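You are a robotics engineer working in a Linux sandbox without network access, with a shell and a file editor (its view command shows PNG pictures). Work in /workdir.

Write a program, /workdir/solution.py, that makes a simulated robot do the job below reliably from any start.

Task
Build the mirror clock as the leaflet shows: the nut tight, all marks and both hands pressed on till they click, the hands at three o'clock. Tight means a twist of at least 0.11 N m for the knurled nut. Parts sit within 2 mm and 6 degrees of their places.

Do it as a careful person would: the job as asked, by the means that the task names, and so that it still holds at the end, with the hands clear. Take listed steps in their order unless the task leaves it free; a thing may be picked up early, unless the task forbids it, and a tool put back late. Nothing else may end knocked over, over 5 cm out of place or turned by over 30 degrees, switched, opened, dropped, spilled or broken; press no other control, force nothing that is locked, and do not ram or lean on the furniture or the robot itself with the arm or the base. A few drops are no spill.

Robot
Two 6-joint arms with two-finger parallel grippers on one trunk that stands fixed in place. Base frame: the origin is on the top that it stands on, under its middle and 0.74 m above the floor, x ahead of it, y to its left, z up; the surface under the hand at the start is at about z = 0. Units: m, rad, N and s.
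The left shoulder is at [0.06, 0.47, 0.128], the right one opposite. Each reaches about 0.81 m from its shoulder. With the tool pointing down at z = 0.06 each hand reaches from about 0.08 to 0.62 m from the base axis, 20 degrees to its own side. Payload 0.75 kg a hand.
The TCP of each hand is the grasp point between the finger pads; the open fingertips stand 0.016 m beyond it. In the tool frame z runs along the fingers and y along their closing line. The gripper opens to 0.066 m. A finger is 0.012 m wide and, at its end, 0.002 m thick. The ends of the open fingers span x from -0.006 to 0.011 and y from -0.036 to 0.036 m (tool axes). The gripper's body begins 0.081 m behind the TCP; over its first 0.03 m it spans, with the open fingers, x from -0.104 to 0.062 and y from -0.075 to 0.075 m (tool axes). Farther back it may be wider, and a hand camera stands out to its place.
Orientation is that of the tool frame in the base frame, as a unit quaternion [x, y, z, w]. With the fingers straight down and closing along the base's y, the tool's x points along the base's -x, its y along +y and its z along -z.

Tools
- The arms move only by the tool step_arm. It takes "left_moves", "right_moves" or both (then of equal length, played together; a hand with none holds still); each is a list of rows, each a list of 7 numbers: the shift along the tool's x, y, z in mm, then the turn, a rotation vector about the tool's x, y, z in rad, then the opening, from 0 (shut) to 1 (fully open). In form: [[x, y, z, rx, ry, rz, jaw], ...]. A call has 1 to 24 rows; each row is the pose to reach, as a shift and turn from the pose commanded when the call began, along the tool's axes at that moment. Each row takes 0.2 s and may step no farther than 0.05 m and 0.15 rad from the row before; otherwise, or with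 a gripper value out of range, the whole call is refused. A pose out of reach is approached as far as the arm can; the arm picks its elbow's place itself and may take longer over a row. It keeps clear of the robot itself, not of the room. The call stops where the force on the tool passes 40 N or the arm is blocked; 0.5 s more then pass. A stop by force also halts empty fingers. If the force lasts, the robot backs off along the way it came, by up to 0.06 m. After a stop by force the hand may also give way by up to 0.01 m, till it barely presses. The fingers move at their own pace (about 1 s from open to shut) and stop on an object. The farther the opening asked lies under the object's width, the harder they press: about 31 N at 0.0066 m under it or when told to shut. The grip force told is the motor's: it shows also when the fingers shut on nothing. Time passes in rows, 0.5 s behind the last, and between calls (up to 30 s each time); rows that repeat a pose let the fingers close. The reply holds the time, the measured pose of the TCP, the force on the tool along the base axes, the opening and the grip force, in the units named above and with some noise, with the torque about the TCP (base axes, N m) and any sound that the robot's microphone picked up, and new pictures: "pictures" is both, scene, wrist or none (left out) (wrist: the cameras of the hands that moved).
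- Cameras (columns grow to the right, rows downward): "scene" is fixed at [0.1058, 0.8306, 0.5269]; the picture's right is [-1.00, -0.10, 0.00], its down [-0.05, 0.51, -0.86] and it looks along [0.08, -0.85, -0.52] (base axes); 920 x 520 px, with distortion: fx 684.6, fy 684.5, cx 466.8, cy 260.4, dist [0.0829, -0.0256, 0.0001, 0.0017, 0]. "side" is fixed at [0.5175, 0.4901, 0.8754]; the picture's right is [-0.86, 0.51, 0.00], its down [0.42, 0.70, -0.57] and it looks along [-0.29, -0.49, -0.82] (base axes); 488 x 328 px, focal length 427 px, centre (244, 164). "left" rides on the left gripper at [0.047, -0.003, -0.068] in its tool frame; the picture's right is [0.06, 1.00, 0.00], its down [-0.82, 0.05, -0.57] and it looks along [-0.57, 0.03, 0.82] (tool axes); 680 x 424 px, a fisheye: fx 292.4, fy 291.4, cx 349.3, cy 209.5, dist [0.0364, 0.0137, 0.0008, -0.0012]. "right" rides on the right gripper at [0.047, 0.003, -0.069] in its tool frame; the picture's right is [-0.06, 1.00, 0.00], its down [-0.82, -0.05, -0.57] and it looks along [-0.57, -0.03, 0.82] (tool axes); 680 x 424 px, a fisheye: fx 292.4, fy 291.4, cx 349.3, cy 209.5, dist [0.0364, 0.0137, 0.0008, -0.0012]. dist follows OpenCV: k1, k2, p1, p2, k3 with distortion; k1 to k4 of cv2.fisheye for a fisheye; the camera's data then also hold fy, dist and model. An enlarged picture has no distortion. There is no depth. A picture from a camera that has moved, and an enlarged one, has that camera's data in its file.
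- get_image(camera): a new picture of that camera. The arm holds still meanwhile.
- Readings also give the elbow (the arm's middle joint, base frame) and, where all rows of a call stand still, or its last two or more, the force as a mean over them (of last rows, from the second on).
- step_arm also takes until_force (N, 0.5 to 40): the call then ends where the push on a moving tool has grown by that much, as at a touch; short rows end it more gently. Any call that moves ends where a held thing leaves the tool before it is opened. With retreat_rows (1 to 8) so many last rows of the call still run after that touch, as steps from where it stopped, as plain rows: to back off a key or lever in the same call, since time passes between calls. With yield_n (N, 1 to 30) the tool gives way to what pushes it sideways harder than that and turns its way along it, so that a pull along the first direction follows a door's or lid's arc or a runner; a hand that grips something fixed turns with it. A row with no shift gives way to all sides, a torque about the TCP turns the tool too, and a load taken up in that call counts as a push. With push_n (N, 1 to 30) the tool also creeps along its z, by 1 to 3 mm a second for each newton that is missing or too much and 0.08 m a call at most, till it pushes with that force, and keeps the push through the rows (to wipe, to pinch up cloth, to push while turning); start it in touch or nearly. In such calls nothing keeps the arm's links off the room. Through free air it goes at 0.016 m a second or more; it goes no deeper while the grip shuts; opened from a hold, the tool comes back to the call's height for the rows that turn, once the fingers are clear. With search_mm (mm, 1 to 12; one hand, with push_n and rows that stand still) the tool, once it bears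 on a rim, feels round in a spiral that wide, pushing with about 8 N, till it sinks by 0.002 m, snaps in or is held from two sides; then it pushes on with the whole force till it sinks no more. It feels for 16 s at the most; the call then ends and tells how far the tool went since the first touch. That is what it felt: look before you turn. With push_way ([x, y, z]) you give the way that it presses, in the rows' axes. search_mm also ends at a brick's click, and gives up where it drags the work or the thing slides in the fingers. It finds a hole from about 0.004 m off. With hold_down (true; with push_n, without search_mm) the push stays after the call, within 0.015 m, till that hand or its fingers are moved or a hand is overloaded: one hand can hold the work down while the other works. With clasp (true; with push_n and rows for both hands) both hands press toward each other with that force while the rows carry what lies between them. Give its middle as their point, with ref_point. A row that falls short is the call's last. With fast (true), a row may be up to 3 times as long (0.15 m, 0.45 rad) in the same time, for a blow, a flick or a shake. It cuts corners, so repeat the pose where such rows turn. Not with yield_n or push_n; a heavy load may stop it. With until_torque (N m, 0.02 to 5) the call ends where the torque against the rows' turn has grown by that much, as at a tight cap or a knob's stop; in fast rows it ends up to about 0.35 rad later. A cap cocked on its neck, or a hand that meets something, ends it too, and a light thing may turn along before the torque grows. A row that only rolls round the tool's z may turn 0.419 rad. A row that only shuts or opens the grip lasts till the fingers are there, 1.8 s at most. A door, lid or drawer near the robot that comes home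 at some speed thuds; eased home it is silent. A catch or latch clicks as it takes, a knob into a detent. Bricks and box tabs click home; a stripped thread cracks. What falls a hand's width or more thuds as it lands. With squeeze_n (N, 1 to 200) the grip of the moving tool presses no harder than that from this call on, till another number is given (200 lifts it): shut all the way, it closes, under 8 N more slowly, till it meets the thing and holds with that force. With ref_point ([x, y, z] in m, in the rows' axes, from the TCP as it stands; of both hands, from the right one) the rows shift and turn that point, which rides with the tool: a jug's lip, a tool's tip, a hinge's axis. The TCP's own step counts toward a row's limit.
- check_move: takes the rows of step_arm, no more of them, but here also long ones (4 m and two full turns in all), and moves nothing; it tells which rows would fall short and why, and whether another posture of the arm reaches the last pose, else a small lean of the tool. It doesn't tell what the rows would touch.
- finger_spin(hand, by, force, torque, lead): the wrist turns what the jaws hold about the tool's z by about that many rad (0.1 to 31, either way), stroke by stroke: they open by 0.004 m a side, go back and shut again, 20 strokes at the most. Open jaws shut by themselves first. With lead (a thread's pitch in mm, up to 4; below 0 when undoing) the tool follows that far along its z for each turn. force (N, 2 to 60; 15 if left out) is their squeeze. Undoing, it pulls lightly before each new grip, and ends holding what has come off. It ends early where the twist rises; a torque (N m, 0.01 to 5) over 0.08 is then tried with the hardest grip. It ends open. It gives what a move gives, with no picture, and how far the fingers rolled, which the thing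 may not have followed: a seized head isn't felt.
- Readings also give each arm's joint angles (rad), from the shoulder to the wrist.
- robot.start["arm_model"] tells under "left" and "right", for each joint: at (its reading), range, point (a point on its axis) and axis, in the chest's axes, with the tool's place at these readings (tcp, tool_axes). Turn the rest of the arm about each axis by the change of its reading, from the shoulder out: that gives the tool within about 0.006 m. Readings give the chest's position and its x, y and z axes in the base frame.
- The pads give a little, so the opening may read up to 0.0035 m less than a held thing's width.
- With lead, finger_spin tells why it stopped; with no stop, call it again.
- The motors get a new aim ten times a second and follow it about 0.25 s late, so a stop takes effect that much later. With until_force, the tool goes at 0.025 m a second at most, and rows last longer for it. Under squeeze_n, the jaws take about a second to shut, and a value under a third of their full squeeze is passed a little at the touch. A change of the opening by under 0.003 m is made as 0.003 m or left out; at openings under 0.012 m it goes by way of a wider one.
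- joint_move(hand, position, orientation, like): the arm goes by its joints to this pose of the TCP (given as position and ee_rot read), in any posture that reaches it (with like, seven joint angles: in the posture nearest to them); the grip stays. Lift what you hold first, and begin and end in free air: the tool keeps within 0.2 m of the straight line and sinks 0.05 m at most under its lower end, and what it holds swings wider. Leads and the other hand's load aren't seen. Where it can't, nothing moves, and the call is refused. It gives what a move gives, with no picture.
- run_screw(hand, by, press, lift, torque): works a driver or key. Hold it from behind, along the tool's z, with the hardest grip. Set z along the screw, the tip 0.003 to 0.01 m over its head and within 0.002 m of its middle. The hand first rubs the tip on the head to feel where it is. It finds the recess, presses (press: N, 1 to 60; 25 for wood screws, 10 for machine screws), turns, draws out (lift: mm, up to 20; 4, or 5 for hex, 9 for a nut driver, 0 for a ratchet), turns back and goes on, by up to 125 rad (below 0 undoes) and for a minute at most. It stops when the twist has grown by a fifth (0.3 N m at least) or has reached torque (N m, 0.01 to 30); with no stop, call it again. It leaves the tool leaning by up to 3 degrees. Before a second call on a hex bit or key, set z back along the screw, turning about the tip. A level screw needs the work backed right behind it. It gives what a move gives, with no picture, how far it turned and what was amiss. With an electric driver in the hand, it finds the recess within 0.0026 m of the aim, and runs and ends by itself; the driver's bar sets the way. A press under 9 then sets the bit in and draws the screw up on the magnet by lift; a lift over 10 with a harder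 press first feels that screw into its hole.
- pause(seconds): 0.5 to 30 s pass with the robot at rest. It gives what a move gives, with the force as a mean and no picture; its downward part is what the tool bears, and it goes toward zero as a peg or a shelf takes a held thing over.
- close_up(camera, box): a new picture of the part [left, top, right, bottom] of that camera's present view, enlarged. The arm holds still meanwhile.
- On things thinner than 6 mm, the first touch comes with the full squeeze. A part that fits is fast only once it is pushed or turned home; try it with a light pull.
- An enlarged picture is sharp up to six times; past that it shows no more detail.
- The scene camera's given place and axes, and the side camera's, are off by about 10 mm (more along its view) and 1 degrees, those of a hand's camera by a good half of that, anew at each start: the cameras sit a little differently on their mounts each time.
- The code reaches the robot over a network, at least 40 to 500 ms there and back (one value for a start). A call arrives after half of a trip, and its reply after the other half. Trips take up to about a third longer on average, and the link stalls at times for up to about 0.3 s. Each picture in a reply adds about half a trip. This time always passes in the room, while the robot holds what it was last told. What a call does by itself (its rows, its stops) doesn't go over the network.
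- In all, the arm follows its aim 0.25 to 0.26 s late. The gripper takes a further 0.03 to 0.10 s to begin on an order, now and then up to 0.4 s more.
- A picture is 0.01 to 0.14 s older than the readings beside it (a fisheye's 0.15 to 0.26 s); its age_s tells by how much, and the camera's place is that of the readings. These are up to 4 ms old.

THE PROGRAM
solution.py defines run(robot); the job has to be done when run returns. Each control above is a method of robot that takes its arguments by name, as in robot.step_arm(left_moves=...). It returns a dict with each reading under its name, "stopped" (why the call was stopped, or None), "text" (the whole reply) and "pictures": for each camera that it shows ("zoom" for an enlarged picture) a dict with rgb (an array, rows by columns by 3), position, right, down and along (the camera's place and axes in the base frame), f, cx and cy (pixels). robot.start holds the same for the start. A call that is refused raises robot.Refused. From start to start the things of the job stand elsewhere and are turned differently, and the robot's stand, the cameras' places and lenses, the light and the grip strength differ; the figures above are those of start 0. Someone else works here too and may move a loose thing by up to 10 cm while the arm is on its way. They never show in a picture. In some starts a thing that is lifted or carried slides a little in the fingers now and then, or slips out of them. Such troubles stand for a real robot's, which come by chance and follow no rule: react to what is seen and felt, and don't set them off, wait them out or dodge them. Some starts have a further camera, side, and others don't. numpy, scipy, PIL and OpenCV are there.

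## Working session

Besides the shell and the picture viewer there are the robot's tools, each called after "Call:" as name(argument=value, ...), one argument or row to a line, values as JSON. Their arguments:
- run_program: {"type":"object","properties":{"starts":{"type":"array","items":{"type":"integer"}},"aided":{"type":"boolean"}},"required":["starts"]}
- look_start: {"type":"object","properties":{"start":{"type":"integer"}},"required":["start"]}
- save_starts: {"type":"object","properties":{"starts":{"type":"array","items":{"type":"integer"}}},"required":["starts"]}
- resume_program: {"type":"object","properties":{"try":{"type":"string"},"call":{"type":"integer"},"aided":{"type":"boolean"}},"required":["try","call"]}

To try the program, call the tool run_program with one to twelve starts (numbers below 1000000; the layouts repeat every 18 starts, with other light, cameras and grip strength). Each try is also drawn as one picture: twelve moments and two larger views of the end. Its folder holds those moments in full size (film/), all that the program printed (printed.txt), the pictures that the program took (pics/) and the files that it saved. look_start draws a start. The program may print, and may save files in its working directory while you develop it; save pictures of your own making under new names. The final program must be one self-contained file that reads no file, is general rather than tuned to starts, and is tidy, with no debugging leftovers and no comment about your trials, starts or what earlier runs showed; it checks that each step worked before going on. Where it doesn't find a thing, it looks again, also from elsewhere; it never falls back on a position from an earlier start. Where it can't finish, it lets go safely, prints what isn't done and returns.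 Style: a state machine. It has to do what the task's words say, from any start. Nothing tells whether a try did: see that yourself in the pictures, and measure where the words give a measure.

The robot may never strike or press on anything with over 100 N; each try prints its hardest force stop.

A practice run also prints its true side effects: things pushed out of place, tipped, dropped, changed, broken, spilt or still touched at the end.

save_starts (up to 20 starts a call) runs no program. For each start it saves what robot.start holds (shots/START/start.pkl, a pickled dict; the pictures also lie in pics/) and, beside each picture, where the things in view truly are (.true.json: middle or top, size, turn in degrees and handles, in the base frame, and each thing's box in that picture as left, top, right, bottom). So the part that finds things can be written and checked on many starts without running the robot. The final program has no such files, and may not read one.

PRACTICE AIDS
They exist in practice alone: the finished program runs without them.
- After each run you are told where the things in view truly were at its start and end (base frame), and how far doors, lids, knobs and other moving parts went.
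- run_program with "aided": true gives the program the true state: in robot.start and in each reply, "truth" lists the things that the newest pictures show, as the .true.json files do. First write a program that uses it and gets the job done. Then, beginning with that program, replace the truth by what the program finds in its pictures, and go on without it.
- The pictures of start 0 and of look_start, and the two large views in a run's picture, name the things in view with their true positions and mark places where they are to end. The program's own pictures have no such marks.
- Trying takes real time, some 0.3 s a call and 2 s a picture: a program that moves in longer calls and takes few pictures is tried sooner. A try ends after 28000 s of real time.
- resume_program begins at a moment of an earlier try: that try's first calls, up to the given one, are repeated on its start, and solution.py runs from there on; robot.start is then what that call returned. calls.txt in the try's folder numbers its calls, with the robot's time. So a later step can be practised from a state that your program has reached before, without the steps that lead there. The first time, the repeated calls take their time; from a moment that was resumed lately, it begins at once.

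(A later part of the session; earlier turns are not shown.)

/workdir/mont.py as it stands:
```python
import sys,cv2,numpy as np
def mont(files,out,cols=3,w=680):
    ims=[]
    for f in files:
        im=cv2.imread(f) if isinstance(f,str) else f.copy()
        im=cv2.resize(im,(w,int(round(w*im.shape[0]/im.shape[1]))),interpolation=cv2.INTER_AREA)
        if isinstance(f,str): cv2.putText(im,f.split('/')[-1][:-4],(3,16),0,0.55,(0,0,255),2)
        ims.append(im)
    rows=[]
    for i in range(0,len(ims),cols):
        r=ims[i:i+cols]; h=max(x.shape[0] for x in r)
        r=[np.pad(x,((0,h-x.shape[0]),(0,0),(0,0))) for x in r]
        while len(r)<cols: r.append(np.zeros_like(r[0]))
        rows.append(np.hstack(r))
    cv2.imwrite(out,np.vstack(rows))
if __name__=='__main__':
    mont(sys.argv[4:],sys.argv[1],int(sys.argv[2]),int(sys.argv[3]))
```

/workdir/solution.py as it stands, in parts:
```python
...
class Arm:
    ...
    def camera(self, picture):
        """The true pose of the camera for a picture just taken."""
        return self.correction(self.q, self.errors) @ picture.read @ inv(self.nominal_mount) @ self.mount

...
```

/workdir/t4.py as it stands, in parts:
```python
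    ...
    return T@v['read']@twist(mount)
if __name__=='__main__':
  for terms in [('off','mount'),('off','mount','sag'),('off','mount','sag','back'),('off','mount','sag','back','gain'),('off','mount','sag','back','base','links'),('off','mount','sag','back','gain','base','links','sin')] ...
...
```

```bash
cd /workdir && cat src/b_dial.py src/d_calibration.py devrobot.py devjob.py dev.py
```

```text
# ---------------------------------------------------------------- the dial
# Dial frame: origin in the middle of its face, x toward 12 o'clock, z up.

DIAL_RADIUS = 0.120
DIAL_Z = 0.036
SOCKET_RING = 0.097
DOTS = np.r_[ring(0.0362, 0, 36), ring(0.1142, 0, 90, np.radians(2))]
LEAVES = ([(np.radians(15 + 30 * k), 0.0846, 0.1106, 0.0038) for k in range(12)]
          + [(np.radians(30 * k), 0.0443, 0.0784, 0.0060) for k in range(12) if k % 3])
LOTUS_AT = 0.049
FACE_STEP = 0.0004
FACE_SIZE = 681


def socket_pose(hour):
    return pose(rot_z(-hour * np.pi / 6)) @ pose(p=[SOCKET_RING, 0, 0])


def face_pixels(points):
    return np.asarray(points)[..., :2] / FACE_STEP + (FACE_SIZE - 1) / 2


def face_points(pixels):
    xy = (np.asarray(pixels, float) - (FACE_SIZE - 1) / 2) * FACE_STEP
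    return np.concatenate([xy, np.zeros(xy.shape[:-1] + (1,))], -1)


def draw_leaves():
    """Small pictures of the printed leaves, each with its middle on the face."""
    patches = []
    for angle, inner, outer, width in LEAVES:
        t = np.linspace(0, 1, 17)
        half = width * np.interp(t, [0, 0.04, 0.4, 0.5, 0.6, 0.96, 1], [0, 0.2, 0.95, 1, 0.95, 0.2, 0])
        along = inner + t * (outer - inner)
        outline = np.r_[np.c_[along, half, 0 * t], np.c_[along, -half, 0 * t][::-1]] @ rot_z(angle).T
        pixels = face_pixels(outline)
        low, high = np.floor(pixels.min(0)).astype(int) - 5, np.ceil(pixels.max(0)).astype(int) + 6
        patch = np.zeros((high - low)[::-1], np.uint8)
        cv2.fillPoly(patch, [np.round((pixels - low) * 16).astype(np.int32)], 255, cv2.LINE_AA, 4)
        patches.append((cv2.GaussianBlur(patch.astype(np.float32), (0, 0), 1.5), low))
    return patches


LEAF_PATCHES = draw_leaves()
FACE_GRID = face_points(np.stack(np.meshgrid(np.arange(0, FACE_SIZE, 8), np.arange(0, FACE_SIZE, 8)), -1))


def blueness(rgb):
    c = rgb.astype(np.float32)
    return (c[..., 2] - c[..., 0]) / (c[..., 2] + c[..., 0] + 12)


def flatten_face(picture, dial):
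    """The face as seen from straight above, for a dial at that pose in the camera's frame."""
    coarse = picture.project(apply(dial, FACE_GRID)).astype(np.float32)
    steps = np.arange(FACE_SIZE, dtype=np.float32) / 8
    maps = cv2.remap(coarse, *np.meshgrid(steps, steps), cv2.INTER_LINEAR, borderMode=cv2.BORDER_REPLICATE)
    return cv2.remap(picture.rgb, maps, None, cv2.INTER_LINEAR), maps


def best_match(image, patch, corner, reach):
    """Where the patch fits best, as a shift from `corner`, and how well."""
    low = np.maximum(np.asarray(corner) - reach, 0)
    high = np.minimum(np.asarray(corner) + patch.shape[::-1] + reach, FACE_SIZE)
    score = cv2.matchTemplate(image[low[1]:high[1], low[0]:high[0]], patch, cv2.TM_CCOEFF_NORMED)
    y, x = np.unravel_index(np.argmax(score), score.shape)
    if not (0 < x < score.shape[1] - 1 and 0 < y < score.shape[0] - 1):
        return np.zeros(2), 0.0
    fine = [0.5 * (a - c) / min(a - 2 * score[y, x] + c, -1e-6)
            for a, c in ((score[y, x - 1], score[y, x + 1]), (score[y - 1, x], score[y + 1, x]))]
    return low + [x, y] + np.array(fine) - corner, float(score[y, x])


def match_leaves(picture, dial, reach):
    face, _ = flatten_face(picture, dial)
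    blue = np.log(face[..., 2].astype(np.float32) + 12)
    tint = cv2.blur(blueness(face), (9, 9))
    model, seen = [], []
    for patch, corner in LEAF_PATCHES:
        shift, score = best_match(blue, patch, corner, int(reach / FACE_STEP))
        middle = corner + (np.array(patch.shape[::-1]) - 1) / 2
        x, y = np.round(middle + shift).astype(int)
        if score > 0.62 and tint[y, x] > 0.03:
            model.append(middle)
            seen.append(middle + shift)
    if not model:
        return np.zeros((0, 3)), np.zeros((0, 2))
    return face_points(model), picture.project(apply(dial, face_points(seen)))


def match_dots(picture, dial, reach):
    face, maps = flatten_face(picture, dial)
    red = cv2.GaussianBlur(face[..., 0].astype(np.float32), (0, 0), 0.7)
    tint = blueness(face)
    x, y = np.meshgrid(np.arange(-5, 6), np.arange(-5, 6))
    patch = np.exp(-(x * x + y * y) / (2 * 2.5 ** 2)).astype(np.float32)
    rim = np.hypot(x, y) > 4.5
    here = picture.project(apply(dial, DOTS))
    size = [np.linalg.norm(picture.project(apply(dial, DOTS + d)) - here, axis=1)
            for d in (0.001 * unit(DOTS), 0.001 * unit(np.cross(DOTS, UP)))]
    model, seen = [], []
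    for k in np.nonzero(picture.inside(here, 4) & (np.minimum(*size) > 0.75))[0]:
        corner = np.round(face_pixels(DOTS[k])).astype(int) - 5
        shift, score = best_match(red, patch, corner, int(reach / FACE_STEP) + 1)
        u, v = np.round(corner + shift).astype(int)
        if score > 0.72 and np.median(tint[v:v + 11, u:u + 11][rim]) > 0.04:
            model.append(DOTS[k])
            seen.append(sample(maps, (corner + 5 + shift)[None])[0])
    return np.array(model).reshape(-1, 3), np.array(seen).reshape(-1, 2)


def solve_pose(picture, start, prior, model, seen, noise):
    """The pose that puts the model's points on the pixels seen, held lightly to `prior`."""
    x, miss, spread = fit(lambda x: (picture.project(apply(start @ twist(x * SMALL), model)) - seen).ravel() / noise,
                          lambda x: untwist(inv(prior) @ start @ twist(x * SMALL)) / np.repeat([0.02, 0.1], 3),
                          np.zeros(6))
    return start @ twist(x * SMALL), noise * np.linalg.norm(miss.reshape(-1, 2), axis=1), spread * np.outer(SMALL, SMALL)


def fit_dial(picture, guess):
    """The dial's pose in the camera's frame and its covariance, or None."""
    scale = picture.f[0] / 300
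    for reaches in ((0.004,), (0.014, 0.005)):
        dial = guess
        for reach in reaches:
            model, seen = match_leaves(picture, dial, reach)
            if len(model) >= 2:
                dial = solve_pose(picture, dial, guess, model, seen, 1.0 * scale)[0]
        leaves = model, seen
        for reach in (0.0028, 0.0016, 0.001):
            model, seen = match_dots(picture, dial, reach)
            if len(model) < 10:
                break
            dial, miss, spread = solve_pose(picture, dial, guess, model, seen, 0.25 * np.sqrt(scale))
        else:
            good = miss < 0.5 * np.sqrt(scale)
            off = np.linalg.norm(picture.project(apply(dial, leaves[0])) - leaves[1], axis=1)
            if good.sum() >= 12 and good.mean() > 0.75 and (off < 2.5 * scale).sum() >= 2:
                return dial, spread, int(good.sum()), float(np.median(miss))
    return None


def dial_stencil(step, scale, yaw):
    """Plus where the dial's face is blue, minus in its sockets and round it."""
    x, y = np.meshgrid(*[np.arange(-55, 56) * step / scale] * 2)
    radius, angle = np.hypot(x, y), wrap(np.arctan2(y, x) - yaw, np.pi / 6)
    socket = np.hypot(radius * np.cos(angle) - SOCKET_RING, radius * np.sin(angle)) < 0.0115
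    return np.select([socket, radius < DIAL_RADIUS, radius < DIAL_RADIUS + 0.02], [-3.0, 1.0, -1.0]).astype(np.float32)


def spot_dial(picture, camera):
    """A rough pose of the dial in the base frame, from its blue face, its sockets and its pink flower; or None."""
    step = 0.003
    xs, ys = np.arange(-0.05, 0.65, step), np.arange(-0.45, 0.45, step)
    grid = np.stack(np.broadcast_arrays(xs[None, :], ys[:, None], DIAL_Z), -1)
    pixels = picture.project(apply(inv(camera), grid))
    top = cv2.remap(picture.rgb, pixels.astype(np.float32), None, cv2.INTER_LINEAR)
    known = picture.inside(pixels, 2) & (top.max(-1) > 20)
    blue = (blueness(top) > 0.15) & known
    vote = blue.astype(np.float32) - 0.7 * (known & ~blue & (top[..., 0] > 1.15 * top[..., 2]))
    best = 0.2, None
    for scale in (0.88, 0.94, 1.0, 1.06, 1.12):
        for yaw in np.radians(np.arange(-15, 15, 3)):
            stencil = dial_stencil(step, scale, yaw)
            score = cv2.filter2D(vote, -1, stencil / (stencil > 0).sum(), borderType=cv2.BORDER_CONSTANT)
            if score.max() > best[0]:
                best = score.max(), (grid[np.unravel_index(np.argmax(score), score.shape)], scale, yaw)
    if best[1] is None:
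        return None
    middle, scale, yaw = best[1]
    middle = camera[:3, 3] + (middle - camera[:3, 3]) / scale
    flower = np.concatenate([ring(r, 0, 8) for r in (0.002, 0.005, 0.008)]) + [LOTUS_AT, 0, 0]
    dials = [pose(rot_z(yaw + k * np.pi / 6), middle) for k in range(12)]
    pixels = picture.project(np.array([apply(inv(camera) @ dial, flower) for dial in dials]))
    c = sample(picture.rgb.astype(np.float32), pixels)
    pink = np.minimum(c[..., 0] - c[..., 1], 2 * (c[..., 2] - c[..., 1]) + 10) / (c[..., 0] + 20)
    pink = (np.maximum(pink - 0.08, 0) * picture.inside(pixels)).mean(1)
    return dials[pink.argmax()] if pink.max() > max(0.012, 2 * np.sort(pink)[-2]) else None


# ---------------------------------------------------------------- calibration

def finger_edges(width):
    """Points on the fingers' outlines in the hand frame, the outline's direction there, and a way into the finger."""
    points, along, inward = [], [], []
    for side in (-1, 1):
        y = side * (width / 2 + 0.0005)
        for first, last, count, into in (
                ([-0.0046, y, 0], [0.0042, y, 0], 6, [0, side, 0]),
                ([0.0057, y, 0.003], [0.0103, y, 0.030], 12, [0, side, 0]),
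                ([-0.0065, y + side * 0.0015, 0.004], [-0.0105, y + side * 0.0081, 0.022], 12, [1, 0, 0])):
            points.append(np.linspace(first, last, count))
            along.append(np.tile(unit(np.subtract(last, first)), (count, 1)))
            inward.append(np.tile(into, (count, 1)))
    return np.concatenate(points), np.concatenate(along), np.concatenate(inward)


def outline_pixels(picture, frame, points, along, inward):
    """Pixels of outline points and the outward normals there, for a frame given in the camera's."""
    pixels = picture.project(apply(frame, points))
    normals = unit(picture.project(apply(frame, points + 1e-4 * along)) - pixels)[:, ::-1] * [1, -1]
    into = picture.project(apply(frame, points + 1e-3 * inward)) - pixels
    return pixels, -normals * np.sign((normals * into).sum(1))[:, None]


def fit_mount(picture, nominal, width):
    """The camera's true pose in the hand frame, from the dark fingers in its picture, and its covariance; or None."""
    light = cv2.GaussianBlur(np.log(picture.rgb.max(2).astype(np.float32) + 10), (0, 0), 0.8)
    points, along, inward = finger_edges(width)
    _, normals = outline_pixels(picture, inv(nominal), points, along, inward)
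    steps = np.arange(-0.018, 0.0181, 0.001)
    shifts = np.stack(np.meshgrid(steps, steps[6:-6], steps[::2]), -1).reshape(-1, 3)
    pixels = picture.project(apply(inv(nominal), points - shifts[:, None]))
    contrast = np.clip(sample(light, pixels + 3 * normals) - sample(light, pixels - 3 * normals), -1, 0.7).mean(1)
    x = np.r_[nominal[:3, :3].T @ shifts[contrast.argmax()], 0, 0, 0] / SMALL
    across = np.arange(-6, 6.01, 0.25)
    for _ in range(5):
        pixels, normals = outline_pixels(picture, inv(nominal @ twist(x * SMALL)), points, along, inward)
        profile = np.exp(0.7 * sample(light, pixels[:, None] + across[:, None] * normals[:, None]))
        seen = pixels + across[np.gradient(profile, axis=1).argmax(1), None] * normals
        clear = profile[:, -1] > 1.35 * profile[:, 0]

        def misses(x):
            return ((picture.project(apply(inv(nominal @ twist(x * SMALL)), points)) - seen) * normals).sum(1)[clear] / 0.4
        x, miss, spread = fit(misses, lambda x: x / np.repeat([6, 0.7], 3), x, 2)
    if (np.abs(miss) < 2).sum() < 32:
        return None
    return nominal @ twist(x * SMALL), (2 * spread + np.diag(np.repeat([0.3, 0.1], 3) ** 2)) * np.outer(SMALL, SMALL)


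class Calibration:
    """Finds the dial's place, the joints' zero errors and the cameras' mounts from all views of the dial."""

    ERRORS = np.r_[[0.02] * 3, [0.05] * 3, 0.015]  # usual size of the zero errors and of the shoulder's sag per metre

    def __init__(self, arms):
        self.arms = arms
        self.views = {arm: [] for arm in arms}
        self.x = np.zeros(4 + 13 * len(arms))
        self.rough = self.dial = None

    def begin(self, rough):
        self.rough = self.dial = rough

    def unpack(self, x):
        dial = self.rough @ pose(rot_z(0.01 * x[3]), 0.001 * x[:3])
        own = x[4:].reshape(-1, 13)
        return dial, [(y[:7] * self.ERRORS, arm.seen_mount @ twist(y[7:] * SMALL)) for arm, y in zip(self.arms, own)]

    def misses(self, x):
        dial, own = self.unpack(x)
        result = []
        for arm, (errors, mount) in zip(self.arms, own):
            if self.views[arm]:
                q, read, seen, weight = map(np.array, zip(*self.views[arm]))
                camera = arm.correction(q, errors) @ read @ inv(arm.nominal_mount) @ mount
                off = inv(dial) @ camera @ seen
                result.append(np.einsum('kij,kj->ki', weight, np.c_[off[:, :3, 3], rotvec(off[:, :3, :3])]).ravel())
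        return np.concatenate(result)

    def leash(self, x):
        result = [x[:4] / [100, 100, 0.5, 30]]
        for arm, y in zip(self.arms, x[4:].reshape(-1, 13)):
            result += [y[:7], np.linalg.solve(np.linalg.cholesky(arm.mount_spread), y[7:] * SMALL)]
        return np.concatenate(result)

    def add(self, arm, picture, seen, spread):
        """Takes in a view of the dial: its pose in the camera's frame, with its covariance."""
        lever = np.eye(6)
        lever[:3, 3:] = np.cross(np.eye(3), inv(seen)[:3, 3])
        spread = 2 * spread + lever @ np.diag(np.repeat([0.0004, 0.0015], 3) ** 2) @ lever.T
        self.views[arm].append((arm.q, picture.read, seen, np.linalg.inv(np.linalg.cholesky(spread))))
        self.x = fit(self.misses, self.leash, self.x, 6)[0]
        self.dial, own = self.unpack(self.x)
        for arm, (errors, mount) in zip(self.arms, own):
            arm.errors, arm.mount = errors, mount

    def agrees(self):
        """Whether all views fit one dial that stood still."""
        return np.abs(self.misses(self.x)).max() < 12


# ---- development wrapper (not part of the final program)
import pickle as _pk, time as _tm, traceback as _tb
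np.set_printoptions(precision=4,suppress=True,linewidth=200)
_LOG=open('log.txt','w',buffering=1)
def say(*a):
    print(*[np.round(x,4) if isinstance(x,(np.ndarray,float)) else x for x in a],file=_LOG)
def mm(x): return np.round(np.asarray(x)*1000,1)
class Recorder:
    def __init__(s,robot):
        s._r=robot; s.start=robot.start; s.Refused=robot.Refused; s._f=open('calls.pkl','wb'); s.n=0; s.npic=0; s.truth=robot.start.get('truth'); s.t=0
        _pk.dump(('start',{},s._strip(robot.start)),s._f)
    def _strip(s,r):
        r=dict(r); r['pictures']={k:{a:b for a,b in v.items() if a!='rgb'} for k,v in r.get('pictures',{}).items()}
        return r
    def __getattr__(s,name):
        def call(**kw):
            s.n+=1
            r=getattr(s._r,name)(**kw)
            s.last=r; s.npic+=len(r.get('pictures',{}))
            if r.get('truth'): s.truth=r['truth']
            _pk.dump((name,kw,s._strip(r)),s._f); s._f.flush()
            side=kw.get('hand') or ('left' if 'left_moves' in kw else 'right' if 'right_moves' in kw else None)
            if side and 'time_s' in r:
                s.t=r['time_s']
                extra=[l for l in r['text'].split('\n') if l and not l.startswith(('left_','right_','chest','time_s')) and 'joints allow' not in l and not l.startswith(('stops so far','stopped'))]
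                opts={k:v for k,v in kw.items() if not k.endswith('_moves') and k not in('hand','pictures','position','orientation')}
                say(f"  [{s.n} {name[:5]} {side[0]} t{r['time_s']:.0f} n{len(kw.get(side+'_moves',[]))}"+(f" pic{s.npic}" if r.get('pictures') else '')+']',opts or '',mm(r[side+'_position']),'F',r[side+'_ft_force'],'w',r[side+'_width'],r[side+'_gripper_force'],(r['stopped'] or '')[:70],extra or '')
            elif r.get('pictures'): say(f"  [{s.n} {name} pic{s.npic}]")
            return r
        return call
def guarded(f):
    def run(robot):
        try: f(Recorder(robot))
        except Exception: say(_tb.format_exc()); print(_tb.format_exc()[-600:])
    return run

# ---- tracing (not part of the final program)
import functools as _ft, os as _os
def _P(T):
    if T is None: return None
    return f"{mm(T[:3,3]).tolist()} t{np.degrees(tilt_of(T)):.1f} y{np.degrees(yaw_of(T)):.1f}"
def _wrap(owner,name,after=None,before=None):
    f=getattr(owner,name) if owner else globals()[name]
    @_ft.wraps(f)
    def g(*a,**k):
        if before: say(before(*a,**k))
        try: r=f(*a,**k)
        except Exception as e:
            if before and name in _STATES: say('!!',name,repr(e)[:200])
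            raise
        if after: say(after(r,*a,**k))
        return r
    if owner: setattr(owner,name,g)
    else: globals()[name]=g
_STATES='calibrate survey choose look pick carry set_down insert press screw check recover give_up finish'.split()
for _n in _STATES: _wrap(Job,_n,before=(lambda n:lambda s:f"== {n} {s.arm.side[0]} {s.seat.name if s.seat else ''} t{s.robot.t:.0f} call{s.robot.n}"+(f" at {mm(s.thing.place).tolist()}" if n=='look' else ''))(_n))
_wrap(Job,'glance',after=lambda r,s:'glance '+' '.join(f"{b.colour[0]}{len(b.kinds())}{np.round(b.place[:2]*1000).astype(int).tolist()}" for b in r).replace(', ',',')+f' things {len(s.things)}')
_wrap(Job,'see_dial',after=lambda r,s:f'dial {r} {_P(s.dial)}')
_wrap(Job,'measure',after=lambda r,s,kind,g,l:f'measure {kind.name} s{r[1]:.2f} {_P(r[0])} guess-off {mm(untwist(inv(g[0])@r[0])).tolist()}')
_wrap(Job,'inspect',after=lambda r,s:f'held {_P(s.held)}')
_wrap(Job,'measure_seated',after=lambda r,s,h:f'seated {_P(r)}')
_wrap(Calibration,'agrees',after=lambda r,s:f'cal max {np.abs(s.misses(s.x)).max():.1f} views {[len(v) for v in s.views.values()]} dial {_P(s.dial)} '+' '.join(str(mm(a.errors).tolist()) for a in s.arms))
_wrap(None,'recognise',after=lambda r,*a:f'recognise {r[0].name if r[0] else None} s{r[2]:.2f} {_P(r[1])}')
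_wrap(None,'plan_grasp',after=lambda r,arm,rel,kind,part,*a:f'grasp {_P(r[0])} head{arm.chain.heading(r[0]):.2f} w{r[1]} held {_P(inv(r[0])@part)}')
_wrap(None,'plan_seating',after=lambda r,*a:f'seating {_P(r)}')
_wrap(None,'plan_spot',after=lambda r,arm,rel,kind,held,*a:f'spot {_P(r)} part {_P(r@held)}')
_wrap(Arm,'bear',after=lambda r,s,g,f,**k:f'   bear {f} off {mm(-s.miss(g)).tolist()}')
_wrap(Arm,'settle',after=lambda r,s,g,*a:f'   settled off {mm(-s.miss(g)).tolist()}')
_wrap(Arm,'roll',after=lambda r,s,*a,**k:f"   roll q5 {s.q[5]} torque {s.robot.last[s.side+'_torque']}")
_run0=run
def _main(robot):
    job=Job(robot)
    if ONLY: job.todo=[s for s in job.todo if ONLY(s)]
    job.run(); print(f't{robot.t:.0f} calls {robot.n} pics {robot.npic}')
run=guarded(_main)
import sys,glob,json,pickle,os
import numpy as np, cv2
from scipy.optimize import least_squares
from scipy.spatial import cKDTree
np.set_printoptions(precision=4,suppress=True,linewidth=170)
for _f in sorted(glob.glob('/workdir/src/[a-y]_*.py')): exec(compile(open(_f).read(),_f,'exec'))
from mont import mont
def loadpic(f):
    f=f[:-4] if f.endswith('.png') else f
    d=json.load(open(f+'.json')); d['rgb']=cv2.imread(f+'.png')[:,:,::-1]
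    return Picture(d)
def rectify(pic,cam,z,cx,cy,half=0.125,res=0.00025):
    n=int(2*half/res); g=(np.arange(n)-(n-1)/2)*res
    P=np.stack(np.broadcast_arrays(cx-g[:,None],cy-g[None,:],z),-1)
    uv=pic.project(apply(inv(cam),P)).astype(np.float32)
    return cv2.remap(pic.rgb,uv[...,0],uv[...,1],cv2.INTER_CUBIC)
def truth(s):
    T={}
    for f in glob.glob(f'/workdir/shots/{s%18}/pics/*.true.json'):
        for t in json.load(open(f))['things']: T[(t['name'],tuple(t['centre']))]=t
    return [T[k] for k in sorted(T)]
def calls(run):
    out=[]; f=open(f'/workdir/runs/{run}/calls.pkl','rb')
    pics=sorted(x for x in glob.glob(f'/workdir/runs/{run}/pics/*.png') if not os.path.basename(x).startswith('000_'))
    pics.sort(key=lambda x:int(os.path.basename(x).split('_')[0]))
    k=0
    while True:
        try: c=pickle.load(f)
        except EOFError: break
        if c[0]!='start':
            for n in c[2]['pictures']:
                if k<len(pics): c[2]['pictures'][n]['file']=pics[k]
                k+=1
        out.append(c)
    return out
def picof(r):
    d=dict(list(r['pictures'].values())[0]); d['rgb']=cv2.imread(d['file'])[:,:,::-1]; return Picture(d)
def readpose(r,side): return pose(Rotation.from_quat(r[side+'_ee_rot']).as_matrix(),r[side+'_position'])
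class Stub: pass
def withrgb(r):
    for d in r['pictures'].values():
        if 'file' in d and 'rgb' not in d: d['rgb']=cv2.imread(d['file'])[:,:,::-1]
    return r
def replay(run,ncal=14):
    """list of (index, arm side, picture file, camera pose, hand pose, width, dial)"""
    cache=f'/workdir/my/replay_{run}.pkl'
    if os.path.exists(cache): return pickle.load(open(cache,'rb'))
    C=calls(run); r=Stub(); r.start=C[0][2]
    for s in('left','right'): r.start['pictures'][s]['file']=f'/workdir/runs/{run}/pics/000_{s}.png'
    withrgb(r.start); arms={s:Arm(r,s) for s in('left','right')}; cal=Calibration(list(arms.values()))
    def see(a):
        p=a.picture; cam=a.camera(p); f=fit_dial(p,inv(cam)@cal.dial) if cal.views[a] else None
        if f is None:
            D=spot_dial(p,cam)
            if D is None: return
            if cal.dial is None: cal.begin(pose(rot_z(yaw_of(D)),[*D[:2,3],DIAL_Z]))
            f=fit_dial(p,inv(cam)@D)
        if f is not None: cal.add(a,p,f[0],f[1])
    for a in arms.values(): a.seen_mount,a.mount_spread=fit_mount(a.picture,a.nominal_mount(),a.width); a.mount=a.seen_mount
    for a in arms.values(): see(a)
    out=[]
    for i,(n,kw,rep) in enumerate(C[1:],1):
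        if 'left_position' in rep:
            if rep['pictures']: withrgb(rep)
            for a in arms.values():
                a.take(rep)
                if a.picture is not None and i<ncal: see(a)
        for k,d in rep['pictures'].items():
            side=kw.get('camera',k)
            if side in arms:
                a=arms[side]; p=Picture(dict(d,rgb=np.zeros((2,2,3),np.uint8))); d.pop('rgb',None)
                out.append(dict(i=i,side=side,file=d['file'],cam=a.camera(p),hand=a.hand,width=a.width,dial=cal.dial,zoom=k=='zoom',mount=a.mount))
    pickle.dump(out,open(cache,'wb')); return out
def grid(im,half,res,step=0.005):
    im=im.copy(); n=im.shape[0]
    for k in range(-int(half/step),int(half/step)+1):
        u=int(round((n-1)/2+k*step/res)); c=(255,0,255) if k==0 else (0,255,255)
        for v in range(0,n,6): im[v,min(u,n-1)]=c; im[min(u,n-1),v]=c
    return im
def drawfit(F,kind,T,label='',size=420):
    im=np.ascontiguousarray(F.picture.rgb[:,:,::-1]); P,N,c=F.outline(kind,T)
    for u in F.pixels(T,P): cv2.circle(im,tuple(np.round(u*8).astype(int)),12,(255,0,255),-1,cv2.LINE_AA,3)
    cv2.putText(im,label,(5,30),0,0.9,(0,0,0),5); cv2.putText(im,label,(5,30),0,0.9,(255,255,255),2)
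    return im
def locate(F,cam,kinds,place,n=4):
    best=None
    for b in sorted(find_blobs(F.picture,cam,place[2]),key=lambda b:norm(b.place-place)):
        ks=[k for k in b.kinds() if k in kinds]
        for k in ks:
            for T in guess_poses(k,b,F.picture,cam,n):
                T,s=F.refine(k,T,lambda T:np.zeros(0))
                if best is None or s>best[2]: best=(k,T,s)
        if ks: break
    return best
BYNAME={'centre rosette':ROSETTE,'hour hand':HOUR_HAND,'minute hand':MINUTE_HAND,'knurled nut':NUT,'red diamond mark':RED,'yellow round mark':YELLOW,'green round mark':GREEN}
def joints(run):
    """per step_arm call and side: (i, side, t, commanded q rows, measured q, force, kw)"""
    C=calls(run); r=Stub(); r.start=C[0][2]; ch={s:Chain(r.start,s) for s in('left','right')}
    cmd={s:readpose(r.start,s) for s in ch}; qc={s:np.array(r.start[s+'_joint angles'])[JOINTS] for s in ch}; out=[]
    for i,(n,kw,rep) in enumerate(C[1:],1):
        if 'left_position' not in rep: continue
        for s in ch:
            q=np.array(rep[s+'_joint angles'])[JOINTS]; rows=[]
            if n=='step_arm' and s+'_moves' in kw:
                base=cmd[s]
                for row in kw[s+'_moves']:
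                    cmd[s]=base@twist(np.array(row[:6])*[.001,.001,.001,1,1,1]); x=ch[s].solve(cmd[s]@HAND,qc[s])
                    if x is not None: qc[s]=x
                    rows.append(qc[s])
                if rep['stopped']: cmd[s]=readpose(rep,s); qc[s]=q
            elif n=='joint_move' and kw['hand']==s:
                cmd[s]=pose(Rotation.from_quat(kw['orientation']).as_matrix(),kw['position']); qc[s]=ch[s].solve(cmd[s]@HAND,q); rows=[qc[s]]
            elif kw.get('hand')==s: cmd[s]=readpose(rep,s); qc[s]=q; continue
            else: continue
            out.append(dict(i=i,side=s,t=rep['time_s'],rows=np.array(rows),qc=qc[s],q=q,qf=ch[s].solve(readpose(rep,s)@HAND,q),F=np.array(rep[s+'_ft_force']),M=np.array(rep[s+'_torque']),stopped=rep['stopped'],p=np.array(rep[s+'_position']),w=rep[s+'_width'],chain=ch[s]))
    return out
```

```bash
cd /workdir && grep -v '^  \[' runs/012_start15/log.txt | awk '/== .* rosette/{f=1} f' | grep -v '^   ' | cut -c1-210 | head -150
```

```text
== look l rosette t546 call361 at [404.6, 174.6, 14.0]
glance o1[406,162] y2[406,160] things 16
recognise rosette s0.96 [404.2, 162.2, 9.5] t0.2 y30.9
== pick l rosette t552 call364
grasp [404.2, 162.3, 13.0] t0.1 y174.9 head-2.50 w0.0523 held [-0.0, 0.0, -3.5] t0.2 y-144.0
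measure rosette s0.90 [404.8, 161.2, 9.9] t0.1 y30.8 guess-off [-0.1, -1.2, 0.4, 1.9, 2.7, -0.9]
grasp [405.1, 161.2, 13.4] t5.7 y174.8 head-2.50 w0.0523 held [0.7, 0.0, -3.5] t5.8 y-144.0
== carry l rosette t569 call373
seating [258.4, -10.1, 41.1] t5.7 y-108.5
dial True [257.6, -10.6, 36.2] t0.1 y-0.6
measure rosette s0.88 [257.1, -11.2, 86.1] t0.8 y107.3 guess-off [-0.3, -0.2, 0.6, -11.7, 9.4, 2.9]
held [1.9, 0.3, -3.8] t5.9 y-143.8
seating [257.9, -9.0, 40.2] t5.8 y-108.9
== insert l rosette t573 call376
== check l rosette t591 call389
dial True [257.1, -10.5, 36.1] t0.0 y-0.6
measure rosette s0.79 [257.3, -10.1, 37.1] t0.5 y-0.8 guess-off [0.1, 0.5, 1.1, 8.9, 1.8, -3.0]
seated [0.1, 0.5, 1.1] t0.5 y-0.2
== choose l  t593 call392
== look l nut t593 call392 at [406.3, 160.3, 14.0]
glance  things 15
glance w1[305,188] things 15
glance  things 14
glance  things 14
== choose l nut t612 call402
== look r nut t617 call403 at [275.4, -264.4, 14.3]
glance y1[342,-235] y2[276,-265] things 14
recognise nut s0.82 [275.3, -264.6, 9.6] t0.3 y0.7
== pick r nut t620 call406
grasp [275.3, -264.6, 13.1] t0.0 y40.7 head-0.05 w0.025 held [0.0, 0.0, -3.5] t0.3 y-40.0
== carry r nut t630 call412
seating [256.8, -11.1, 48.3] t0.3 y59.4
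dial True [257.2, -11.6, 36.7] t0.1 y-0.6
measure nut s0.92 [255.8, -14.0, 87.2] t0.5 y17.2 guess-off [0.1, 0.1, -0.2, 4.4, 9.6, -35.6]
held [0.9, 0.0, -2.4] t0.6 y-42.0
seating [256.7, -12.4, 49.1] t0.5 y61.5
== insert r nut t634 call415
== screw r nut t648 call425
dial True [256.7, -12.9, 36.5] t0.4 y-0.7
measure nut s0.89 [256.9, -13.1, 51.7] t0.6 y-2.2 guess-off [0.2, -0.3, -0.8, -1.8, 4.7, -26.9]
seated [0.2, -0.3, 5.2] t0.3 y-1.5
dial True [256.5, -14.0, 37.0] t0.4 y-0.3
measure nut s0.89 [256.3, -14.2, 51.1] t0.7 y-3.1 guess-off [-0.1, -0.3, -1.0, -4.4, 7.7, -48.7]
seated [-0.1, -0.3, 4.1] t0.5 y-2.8
dial True [256.2, -15.2, 37.0] t0.4 y0.1
measure nut s0.90 [256.1, -15.5, 50.6] t0.8 y2.1 guess-off [-0.1, -0.4, -0.5, -5.8, 8.7, 33.5]
seated [-0.1, -0.4, 3.6] t0.6 y1.9
dial True [256.4, -15.5, 37.0] t0.4 y0.2
measure nut s0.88 [256.4, -15.7, 49.9] t0.5 y-2.2 guess-off [0.1, -0.3, -0.7, -2.0, 5.8, -40.9]
seated [0.1, -0.3, 2.9] t0.4 y-2.3
dial True [256.0, -16.6, 37.1] t0.4 y0.4
measure nut s0.87 [256.0, -16.8, 49.3] t0.6 y1.2 guess-off [-0.0, -0.3, -0.7, -3.1, 4.8, 13.3]
seated [-0.0, -0.3, 2.3] t0.3 y0.8
dial True [256.0, -16.6, 37.0] t0.4 y0.4
measure nut s0.88 [256.1, -16.8, 48.8] t0.5 y-3.0 guess-off [0.0, -0.3, -0.4, -1.2, 3.1, -60.1]
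seated [0.0, -0.3, 1.8] t0.2 y-3.4
dial True [255.9, -17.1, 37.0] t0.4 y0.4
measure nut s0.89 [256.1, -17.0, 48.1] t0.7 y-0.2 guess-off [0.2, 0.0, -0.7, -5.6, 7.6, -10.8]
seated [0.2, 0.0, 1.1] t0.5 y-0.6
dial True [255.7, -16.7, 36.9] t0.4 y0.4
measure nut s0.87 [255.7, -16.9, 47.5] t0.4 y-1.1 guess-off [-0.0, -0.2, -0.5, -1.0, 4.1, -25.7]
seated [-0.0, -0.2, 0.6] t0.2 y-1.5
dial True [255.8, -17.4, 36.8] t0.4 y0.5
measure nut s0.87 [255.9, -17.6, 47.2] t0.4 y-3.2 guess-off [0.1, -0.3, -0.2, -1.1, 1.2, -63.3]
seated [0.1, -0.3, 0.4] t0.1 y-3.6
== check r nut t871 call553
dial True [256.4, -17.6, 36.6] t0.1 y0.4
measure nut s0.87 [256.3, -17.3, 47.5] t0.9 y0.2 guess-off [-0.2, 0.3, 0.9, 9.4, -11.9, -3.5]
seated [-0.2, 0.3, 0.9] t0.9 y-0.2
== choose r  t876 call556
== look r hour hand t876 call556 at [134.1, -211.2, 14.0]
glance w1[208,81] w1[-95,54] things 14
glance y1[351,-233] things 14
glance  things 13
glance w1[1,143] w1[23,69] things 15
== choose r hour hand t894 call566
== look r hour hand t894 call566 at [107.0, -152.8, 14.0]
glance  things 15
glance  things 15
glance y2[348,-260] w1[39,42] w1[-62,24] things 16
glance  things 16
== choose r hour hand t913 call576
== look r hour hand t913 call576 at [206.0, -112.0, 42.9]
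glance w1[307,188] w1[310,77] w1[201,76] things 17
glance y1[349,-233] things 17
glance y1[349,-234] things 16
glance  things 16
== choose r hour hand t930 call586
== look r hour hand t930 call586 at [-30.6, -58.4, 14.0]
glance w1[-48,77] things 17
glance  things 17
glance w1[-47,12] things 16
glance w1[-45,17] things 16
== choose r hour hand t955 call598
== look r hour hand t955 call598 at [-57.9, -39.3, 14.0]
!! look Trouble('no pose to look from')
== recover r hour hand t955 call598
glance  things 16
glance  things 16
== choose r hour hand t975 call606
== look r hour hand t975 call606 at [103.5, -6.1, 14.0]
glance w1[-18,60] things 17
glance w1[-4,228] w1[39,160] things 19
glance y2[348,-251] things 18
glance  things 18
== choose r hour hand t1014 call621
== look l hour hand t1020 call622 at [-47.2, 11.8, 14.0]
!! look Trouble('no pose to look from')
== recover l hour hand t1020 call622
glance  things 18
glance  things 18
== choose l hour hand t1030 call628
== look l hour hand t1030 call628 at [-4.0, 227.8, 14.0]
glance  things 18
glance  things 18
glance  things 17
glance  things 17
== choose l hour hand t1055 call639
== look l hour hand t1055 call639 at [38.6, 159.7, 14.0]
glance  things 17
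glance w1[-14,8] things 18
glance  things 17
glance  things 17
== choose l hour hand t1071 call649
== look l hour hand t1071 call649 at [1.4, 143.2, 14.0]
glance w1[-59,-42] things 17
glance  things 17
glance  things 16
glance w1[304,190] things 16
== choose l hour hand t1107 call662
== look l hour hand t1107 call662 at [303.7, 191.8, 14.0]
glance w1[308,200] things 16
recognise hour hand s0.90 [299.2, 168.2, 10.2] t0.1 y70.5
== pick l hour hand t1111 call665
grasp [299.2, 168.2, 13.7] t0.0 y70.5 head2.13 w0.0165 held [-0.0, -0.0, -3.5] t0.1 y0.0
measure hour hand s0.90 [298.7, 167.4, 10.1] t0.4 y70.4 guess-off [-0.9, 0.2, -0.1, 1.8, 5.1, -2.1]
grasp [298.7, 167.4, 13.6] t0.1 y70.4 head2.13 w0.0165 held [-0.0, 0.0, -3.5] t0.4 y0.0
== carry l hour hand t1125 call673
seating [256.5, -18.7, 61.0] t0.3 y-89.6
dial True [256.3, -16.5, 36.2] t0.0 y0.3
measure hour hand s0.82 [259.2, -17.0, 87.8] t0.6 y-87.5 guess-off [1.4, 0.2, 0.4, 7.6, 3.6, 30.5]
held [0.2, 0.2, -3.0] t0.7 y1.7
seating [256.1, -16.2, 60.3] t0.8 y-91.5
== insert l hour hand t1130 call676
== check l hour hand t1144 call685
dial True [256.0, -16.6, 36.1] t0.1 y0.3
measure hour hand s0.83 [255.8, -15.0, 59.6] t1.4 y-89.4 guess-off [-1.6, -0.2, 2.5, -18.1, 17.0, 4.4]
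seated [-1.6, -0.2, 2.5] t1.4 y0.2
== choose l  t1145 call688
== look r minute hand t1152 call689 at [337.6, -218.7, 14.0]
```

```bash
cd /workdir && grep -v '^  \[' runs/012_start15/log.txt | awk '/== look r minute/{f=1} f' | cut -c1-210 | head -90; cat runs/012_start15/printed.txt; ls -la runs/012_start15 | head -20
```

```text
== look r minute hand t1152 call689 at [337.6, -218.7, 14.0]
glance y1[344,-235] things 15
recognise minute hand s0.93 [340.3, -200.7, 9.4] t0.1 y-79.8
== pick r minute hand t1155 call692
grasp [340.3, -200.7, 12.9] t0.1 y100.2 head0.98 w0.0165 held [-0.0, 0.0, -3.5] t0.0 y180.0
measure minute hand s0.89 [340.4, -201.1, 8.7] t2.0 y-79.9 guess-off [0.4, 0.1, -0.7, -20.8, -29.5, -1.0]
grasp [340.5, -200.9, 12.2] t1.1 y100.1 head0.98 w0.0165 held [-0.2, 0.0, -3.5] t1.7 y180.0
   settled off [0.0, 0.6, 0.6, 17.5, 3.6, 1.0]
   settled off [-0.3, -0.5, -0.8, 1.6, 3.4, 0.8]
== carry r minute hand t1169 call701
seating [256.2, -16.5, 70.5] t1.7 y-179.7
dial True [256.3, -17.7, 36.7] t0.3 y0.4
measure minute hand s0.29 [256.6, -20.1, 87.3] t2.4 y-0.3 guess-off [-0.1, 0.3, 1.3, -2.8, 45.1, -1.1]
!! carry Trouble('the part is not seen well in the hand')
== recover r minute hand t1174 call704
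== carry r minute hand t1176 call705
seating [256.4, -17.5, 71.1] t1.7 y-179.7
dial True [256.1, -17.6, 36.6] t0.3 y0.3
measure minute hand s0.30 [256.1, -17.2, 89.3] t17.9 y-0.6 guess-off [-1.6, 0.3, 0.2, 17.6, 318.5, -12.6]
!! carry Trouble('the part is not seen well in the hand')
== recover r minute hand t1178 call708
== carry r minute hand t1180 call709
seating [256.3, -17.4, 71.0] t1.7 y-179.7
dial True [256.1, -17.4, 36.6] t0.3 y0.3
measure minute hand s0.27 [256.5, -18.0, 88.9] t3.9 y-1.5 guess-off [-1.1, 0.3, 0.0, 20.1, 70.8, -27.4]
!! carry Trouble('the part is not seen well in the hand')
== recover r minute hand t1182 call712
== set_down r minute hand t1185 call713
spot [205.6, -47.5, 41.1] t11.5 y60.0 part [205.4, -47.9, 38.3] t13.2 y-120.0
dial True [256.8, -17.2, 37.1] t0.1 y0.3
measure minute hand s0.26 [205.3, -45.5, 54.9] t5.0 y-121.8 guess-off [-1.0, 0.3, 1.4, 27.5, 300.2, -39.8]
spot [206.2, -47.4, 41.6] t11.5 y60.0 part [205.9, -47.8, 38.7] t13.2 y-120.0
   settled off [-0.6, 0.2, 0.4, 13.7, -15.3, -0.4]
   bear 2.5 off [-2.8, -3.1, -1.2, -13.5, -1.2, -0.9]
   bear 2.5 off [-2.9, -3.0, -1.3, -12.8, 1.5, -1.2]
   bear 0 off [0.0, 0.0, 0.0, 0.0, -0.0, -0.0]
== choose r minute hand t1200 call722
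== look r minute hand t1200 call722 at [186.2, -79.6, 52.4]
glance y1[196,-87] w1[310,74] w1[117,148] w1[87,-49] things 17
recognise minute hand s0.79 [202.7, -51.8, 36.9] t0.2 y-98.9
== pick r minute hand t1202 call725
grasp [202.5, -52.7, 41.3] t22.9 y81.1 head0.17 w0.0165 held [2.5, -0.0, -3.8] t22.9 y-180.0
measure minute hand s0.88 [203.0, -50.8, 38.1] t0.4 y-99.0 guess-off [-1.1, 0.2, 1.2, -7.4, 6.7, -1.8]
grasp [202.9, -51.5, 41.7] t11.5 y81.0 head0.17 w0.0165 held [1.3, 0.0, -3.4] t11.8 y-180.0
   settled off [-0.5, -0.4, -0.7, -9.3, -6.5, 2.6]
   settled off [-0.9, -0.3, -0.3, -0.5, -2.1, -2.9]
== carry r minute hand t1214 call733
seating [258.3, -17.3, 70.0] t11.7 y-179.7
dial True [256.3, -18.1, 36.8] t0.4 y0.4
measure minute hand s0.78 [255.8, -16.5, 78.9] t0.9 y1.2 guess-off [0.5, 0.4, -1.6, 22.7, -8.5, 15.5]
held [1.5, -0.4, -2.7] t11.4 y-179.2
seating [257.3, -18.2, 71.2] t11.4 y179.7
dial True [256.4, -17.9, 36.5] t0.4 y0.4
measure minute hand s0.79 [255.7, -20.5, 84.2] t0.9 y0.5 guess-off [-0.1, -0.0, -0.5, -1.2, -11.7, 0.6]
held [1.8, -0.4, -3.1] t10.7 y-179.2
seating [257.6, -18.0, 71.4] t10.7 y179.7
== insert r minute hand t1220 call739
   settled off [-0.8, -0.3, -1.3, 15.2, -15.6, 4.6]
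   bear 3 off [-0.4, 0.3, 4.6, 5.9, -3.8, -4.4]
   bear 1 off [-0.5, 0.3, 4.6, 5.7, -1.8, -2.5]
   bear 6 off [-0.6, 0.1, -0.3, 5.6, 6.1, -2.8]
   bear 9 off [-0.6, 0.0, -0.3, 5.8, 8.1, -4.9]
   bear 12 off [-0.6, 0.1, -0.5, 6.1, 8.1, -8.9]
   bear 0 off [-0.1, 0.2, 0.3, 4.0, -0.1, 0.3]
== press r minute hand t1238 call750
   settled off [-0.2, 0.7, 0.2, -4.4, -4.1, -0.6]
   bear 4 off [0.2, -0.2, 0.7, 2.0, -1.9, -4.5]
   bear 9 off [-0.0, -0.0, 0.3, 6.1, 4.0, -6.3]
   bear 14 off [-0.3, 0.1, -0.5, 8.6, 11.9, -12.3]
   bear 0 off [-0.1, 0.2, 0.0, 5.8, -1.9, -2.2]
== check r minute hand t1250 call759
dial True [256.4, -18.0, 36.6] t0.1 y0.5
measure minute hand s0.82 [256.4, -17.5, 67.4] t0.3 y-0.9 guess-off [-0.1, 0.5, -0.7, -5.9, -2.0, -23.8]
seated [-0.1, 0.5, -0.7] t0.4 y-1.4
== choose r  t1254 call762
== finish r  t1254 call762
hour hand, look: no pose to look from
hour hand, look: no pose to look from
minute hand, carry: the part is not seen well in the hand
minute hand, carry: the part is not seen well in the hand
minute hand, carry: the part is not seen well in the hand
The clock is built.
t1260 calls 763 pics 198
total 2972
drwxr-xr-x  4 agent agent    4096 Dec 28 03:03 .
drwxr-xr-x 27 agent agent    4096 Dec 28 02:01 ..
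-rw-r--r--  1 agent agent 1408598 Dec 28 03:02 calls.pkl
-rw-r--r--  1 agent agent   16129 Jan  1  1970 calls.txt
drwxr-xr-x  2 agent agent    4096 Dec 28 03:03 film
-rw-r--r--  1 agent agent 1391248 Jan  1  1970 film.png
-rw-r--r--  1 agent agent   81504 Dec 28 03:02 log.txt
drwxr-xr-x  2 agent agent   20480 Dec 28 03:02 pics
-rw-r--r--  1 agent agent     295 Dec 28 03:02 printed.txt
-rw-r--r--  1 agent agent   94245 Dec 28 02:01 solution.py
```

```bash
cd /workdir && awk '/== screw r nut/{f=1} /== check r nut/{f=0} f' runs/012_start15/log.txt | tail -52 | cut -c1-250
```

```text
  [521 step_ r t824 n3]  [256.2 -18.8  66.1] F [-2.1, -2.3, 0.4] w 0.0237 33.0  
   bear 0 off [-0.0, -0.0, -0.0, -0.1, 0.1, -5.6]
  [522 step_ r t825 n1]  [255.9 -18.8  66.2] F [-0.6, -2.2, -0.3] w 0.0367 0.0  
  [523 step_ r t826 n2]  [255.3 -19.6  71.8] F [0.5, 1.3, -5.3] w 0.0367 0.0  
  [524 step_ r t830 n13]  [256.4 -17.8  76.1] F [1.5, 5.5, -3.1] w 0.0367 0.1  
   roll q5 -2.63 torque [0.08, -0.08, -0.07]
  [525 step_ r t831 n1]  [256.6 -17.7  76.3] F [5.1, 11.3, -0.1] w 0.0367 0.0  
  [526 get_image pic111]
dial True [255.7, -16.7, 36.9] t0.4 y0.4
  [527 close_up pic112]
measure nut s0.87 [255.7, -16.9, 47.5] t0.4 y-1.1 guess-off [-0.0, -0.2, -0.5, -1.0, 4.1, -25.7]
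seated [-0.0, -0.2, 0.6] t0.2 y-1.5
  [528 step_ r t833 n2]  [256.  -18.4  68.9] F [4.4, 8.4, 1.5] w 0.0367 0.0  
   settled off [0.7, -0.8, -1.7, 4.0, 1.0, -2.0]
  [529 step_ r t834 n2]  [254.2 -16.7  67.5] F [1.5, 5.7, 2.1] w 0.0367 0.0  
  [530 step_ r t836 n2]  [254.7 -17.5  63.5] F [2.6, 6.9, 0.6] w 0.0367 0.1  
  [531 step_ r t837 n2]  [255.3 -17.5  66.9] F [-3.2, -7.6, -1.5] w 0.0367 0.1  
  [532 step_ r t838 n2]  [256.7 -16.9  66.8] F [3.4, 5.4, 2.8] w 0.0367 0.1  
  [533 step_ r t839 n2]  [254.5 -17.4  65.6] F [1.7, 2.1, 0.3] w 0.0367 0.0  
   settled off [-0.8, 0.4, 0.0, 14.7, 6.4, 4.0]
  [534 step_ r t841 n1]  [254.3 -18.   65.8] F [-0.5, -0.6, 0.1] w 0.0239 33.2  
  [535 step_ r t842 n3]  [254.2 -17.9  65.7] F [-2.4, -8.1, 7.2] w 0.0239 33.4  
   bear 4 off [-1.0, -0.3, 0.6, 3.3, 2.8, -0.3]
  [536 step_ r t847 n24] {'until_torque': 0.07} [255.3 -15.5  64.9] F [-0.9, -0.3, -0.2] w 0.0239 32.8 stopped in row 10 (right hand): the torque grew by the amount asked; t 
   roll q5 -0.895 torque [-0.11, -0.02, -0.36]
  [537 step_ r t848 n3]  [255.3 -15.8  65. ] F [0.3, -0.4, -7.2] w 0.0237 33.1  
   bear 0 off [0.1, -0.3, 0.1, -1.1, -1.9, 9.9]
  [538 step_ r t849 n1]  [255.7 -14.8  66.4] F [0.0, 1.2, -3.9] w 0.0367 0.0  
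  [539 step_ r t851 n3]  [256.1 -14.   81.8] F [0.7, 1.0, -5.7] w 0.0367 0.0  
  [540 joint r t852 n0] {'like': [1.171, 0.534, 0.0, 1.288, -0.016, 1.311, -0.915]} [256.1 -13.8  82. ] F [-0.5, 0.9, -1.1] w 0.0367 0.1  
  [541 step_ r t854 n5]  [256.  -14.   81.9] F [-0.6, -0.2, 0.4] w 0.0367 0.1  
   roll q5 -2.62 torque [0.13, 0.0, -0.12]
  [542 step_ r t855 n1]  [255.3 -15.6  81.7] F [1.2, 3.1, 2.7] w 0.0367 0.0  
  [543 get_image pic113]
dial True [255.8, -17.4, 36.8] t0.4 y0.5
  [544 close_up pic114]
measure nut s0.87 [255.9, -17.6, 47.2] t0.4 y-3.2 guess-off [0.1, -0.3, -0.2, -1.1, 1.2, -63.3]
seated [0.1, -0.3, 0.4] t0.1 y-3.6
  [545 step_ r t857 n2]  [253.5 -19.6  71.2] F [2.0, 6.2, 2.5] w 0.0367 0.1  
   settled off [-0.6, -0.5, 0.8, 6.6, -0.2, -3.2]
  [546 step_ r t858 n2]  [254.2 -19.6  64.8] F [2.3, 7.8, 0.7] w 0.0367 0.1  
   settled off [0.2, -0.4, -0.5, 15.4, -7.9, 4.5]
  [547 step_ r t860 n1]  [253.7 -19.4  64.3] F [2.8, 8.8, 2.2] w 0.0242 32.7  
  [548 step_ r t861 n3]  [253.9 -19.5  64.3] F [-2.7, -6.1, 7.3] w 0.0242 33.6  
   bear 4 off [-0.2, -0.4, -0.7, 6.5, -0.4, 0.2]
  [549 step_ r t866 n23] {'until_torque': 0.15} [253.2 -18.8  62.7] F [0.0, -0.5, 0.1] w 0.0239 32.6 stopped in row 11 (right hand): the torque grew by the amount asked; t 
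   roll q5 -2.372 torque [0.15, -0.08, -0.15]
  [550 step_ r t868 n3]  [253.2 -18.7  62.7] F [5.1, 12.4, -6.0] w 0.0239 32.5  
   bear 0 off [0.0, 0.1, 0.0, 2.3, -1.7, 1.9]
  [551 step_ r t869 n1]  [252.7 -18.   66.3] F [1.9, 6.8, -3.4] w 0.0369 0.1  
  [552 step_ r t870 n3]  [253.4 -17.   81.7] F [0.2, 1.4, -5.3] w 0.0369 0.0  
  [553 joint r t871 n0] {'like': [1.173, 0.525, 0.0, 1.302, -0.014, 1.311, -2.375]} [253.  -17.3  82.1] F [-3.0, -5.4, -2.1] w 0.0369 0.1  
```

```bash
cd /workdir && cat > rp.py <<'EOF'
"""replays a run with its own solution.py and dumps camera poses per picture: my/views_RUN.pkl"""
import sys,pickle,os,glob,time,cv2,numpy as np
def calls(run):
    out=[]; f=open(f'/workdir/runs/{run}/calls.pkl','rb')
    pics=sorted((x for x in glob.glob(f'/workdir/runs/{run}/pics/*.png') if not os.path.basename(x).startswith('000_')),key=lambda x:int(os.path.basename(x).split('_')[0]))
    k=0
    while True:
        try: c=pickle.load(f)
        except EOFError: break
        for n in c[2]['pictures']:
            if c[0]=='start': c[2]['pictures'][n]['file']=f'/workdir/runs/{run}/pics/000_{n}.png'
            else:
                if k<len(pics): c[2]['pictures'][n]['file']=pics[k]
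                k+=1
        out.append(c)
    return out
def rgb(r):
    r=dict(r); r['pictures']={k:dict(d,rgb=cv2.imread(d['file'])[:,:,::-1]) for k,d in r['pictures'].items()}; return r
class Done(BaseException): pass
class Robot:
    class Refused(Exception): pass
    def __init__(s,run,upto=10**9): s.C=calls(run); s.start=rgb(s.C[0][2]); s.n=0; s.upto=upto; s.t=0
    def __getattr__(s,name):
        def call(**kw):
            s.n+=1
            if s.n>=len(s.C) or s.n>s.upto: raise Done()
            assert s.C[s.n][0]==name,(s.n,name,s.C[s.n][0])
            s.last=s.C[s.n][2]
            return rgb(s.last)
        return call
def load(run):
    src=open(f'/workdir/runs/{run}/solution.py').read().split('# ---- development wrapper')[0]
    g={}; exec(compile(src,'sol','exec'),g); return g
def replay(run,upto=10**9,hook=None):
    g=load(run); r=Robot(run,upto); job=g['Job'](r); views=[]
    for name in('photo','zoom'):
        def mk(f,name):
            def w(a,*x):
                p=f(a,*x); d=list(r.last['pictures'].values())[0]
                views.append(dict(n=r.n,side=a.side,file=d['file'],cam=a.camera(p),hand=a.hand,width=a.width,dial=job.dial,zoom=name=='zoom',mount=a.mount,held=job.held,seat=job.seat.name if job.seat else None,done=[s.name for s in job.done],q={b.side:b.q for b in job.arms},hands={b.side:b.hand for b in job.arms}))
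                return p
            return w
        setattr(g['Arm'],name,mk(getattr(g['Arm'],name),name))
    if hook: hook(g,job)
    try: job.run()
    except Done: pass
    return g,job,views
if __name__=='__main__':
    for run in sys.argv[1:]:
        t=time.time(); g,job,v=replay(run); pickle.dump(v,open(f'/workdir/my/views_{run}.pkl','wb')); print(run,len(v),time.time()-t)
EOF
python3 rp.py 012_start15 012_start12 2>&1 | tail -20
```

```text
hour hand, look: no pose to look from
hour hand, look: no pose to look from
minute hand, carry: the part is not seen well in the hand
minute hand, carry: the part is not seen well in the hand
minute hand, carry: the part is not seen well in the hand
The clock is built.
012_start15 198 30.473920583724976
red mark at 9, look: no pose to look from
Not done: red mark at 6, yellow mark at 1, yellow mark at 5, yellow mark at 7, yellow mark at 11, green mark at 2, green mark at 4, green mark at 8, green mark at 10, rosette, nut, hour hand, minute hand
012_start12 88 14.027800798416138
```

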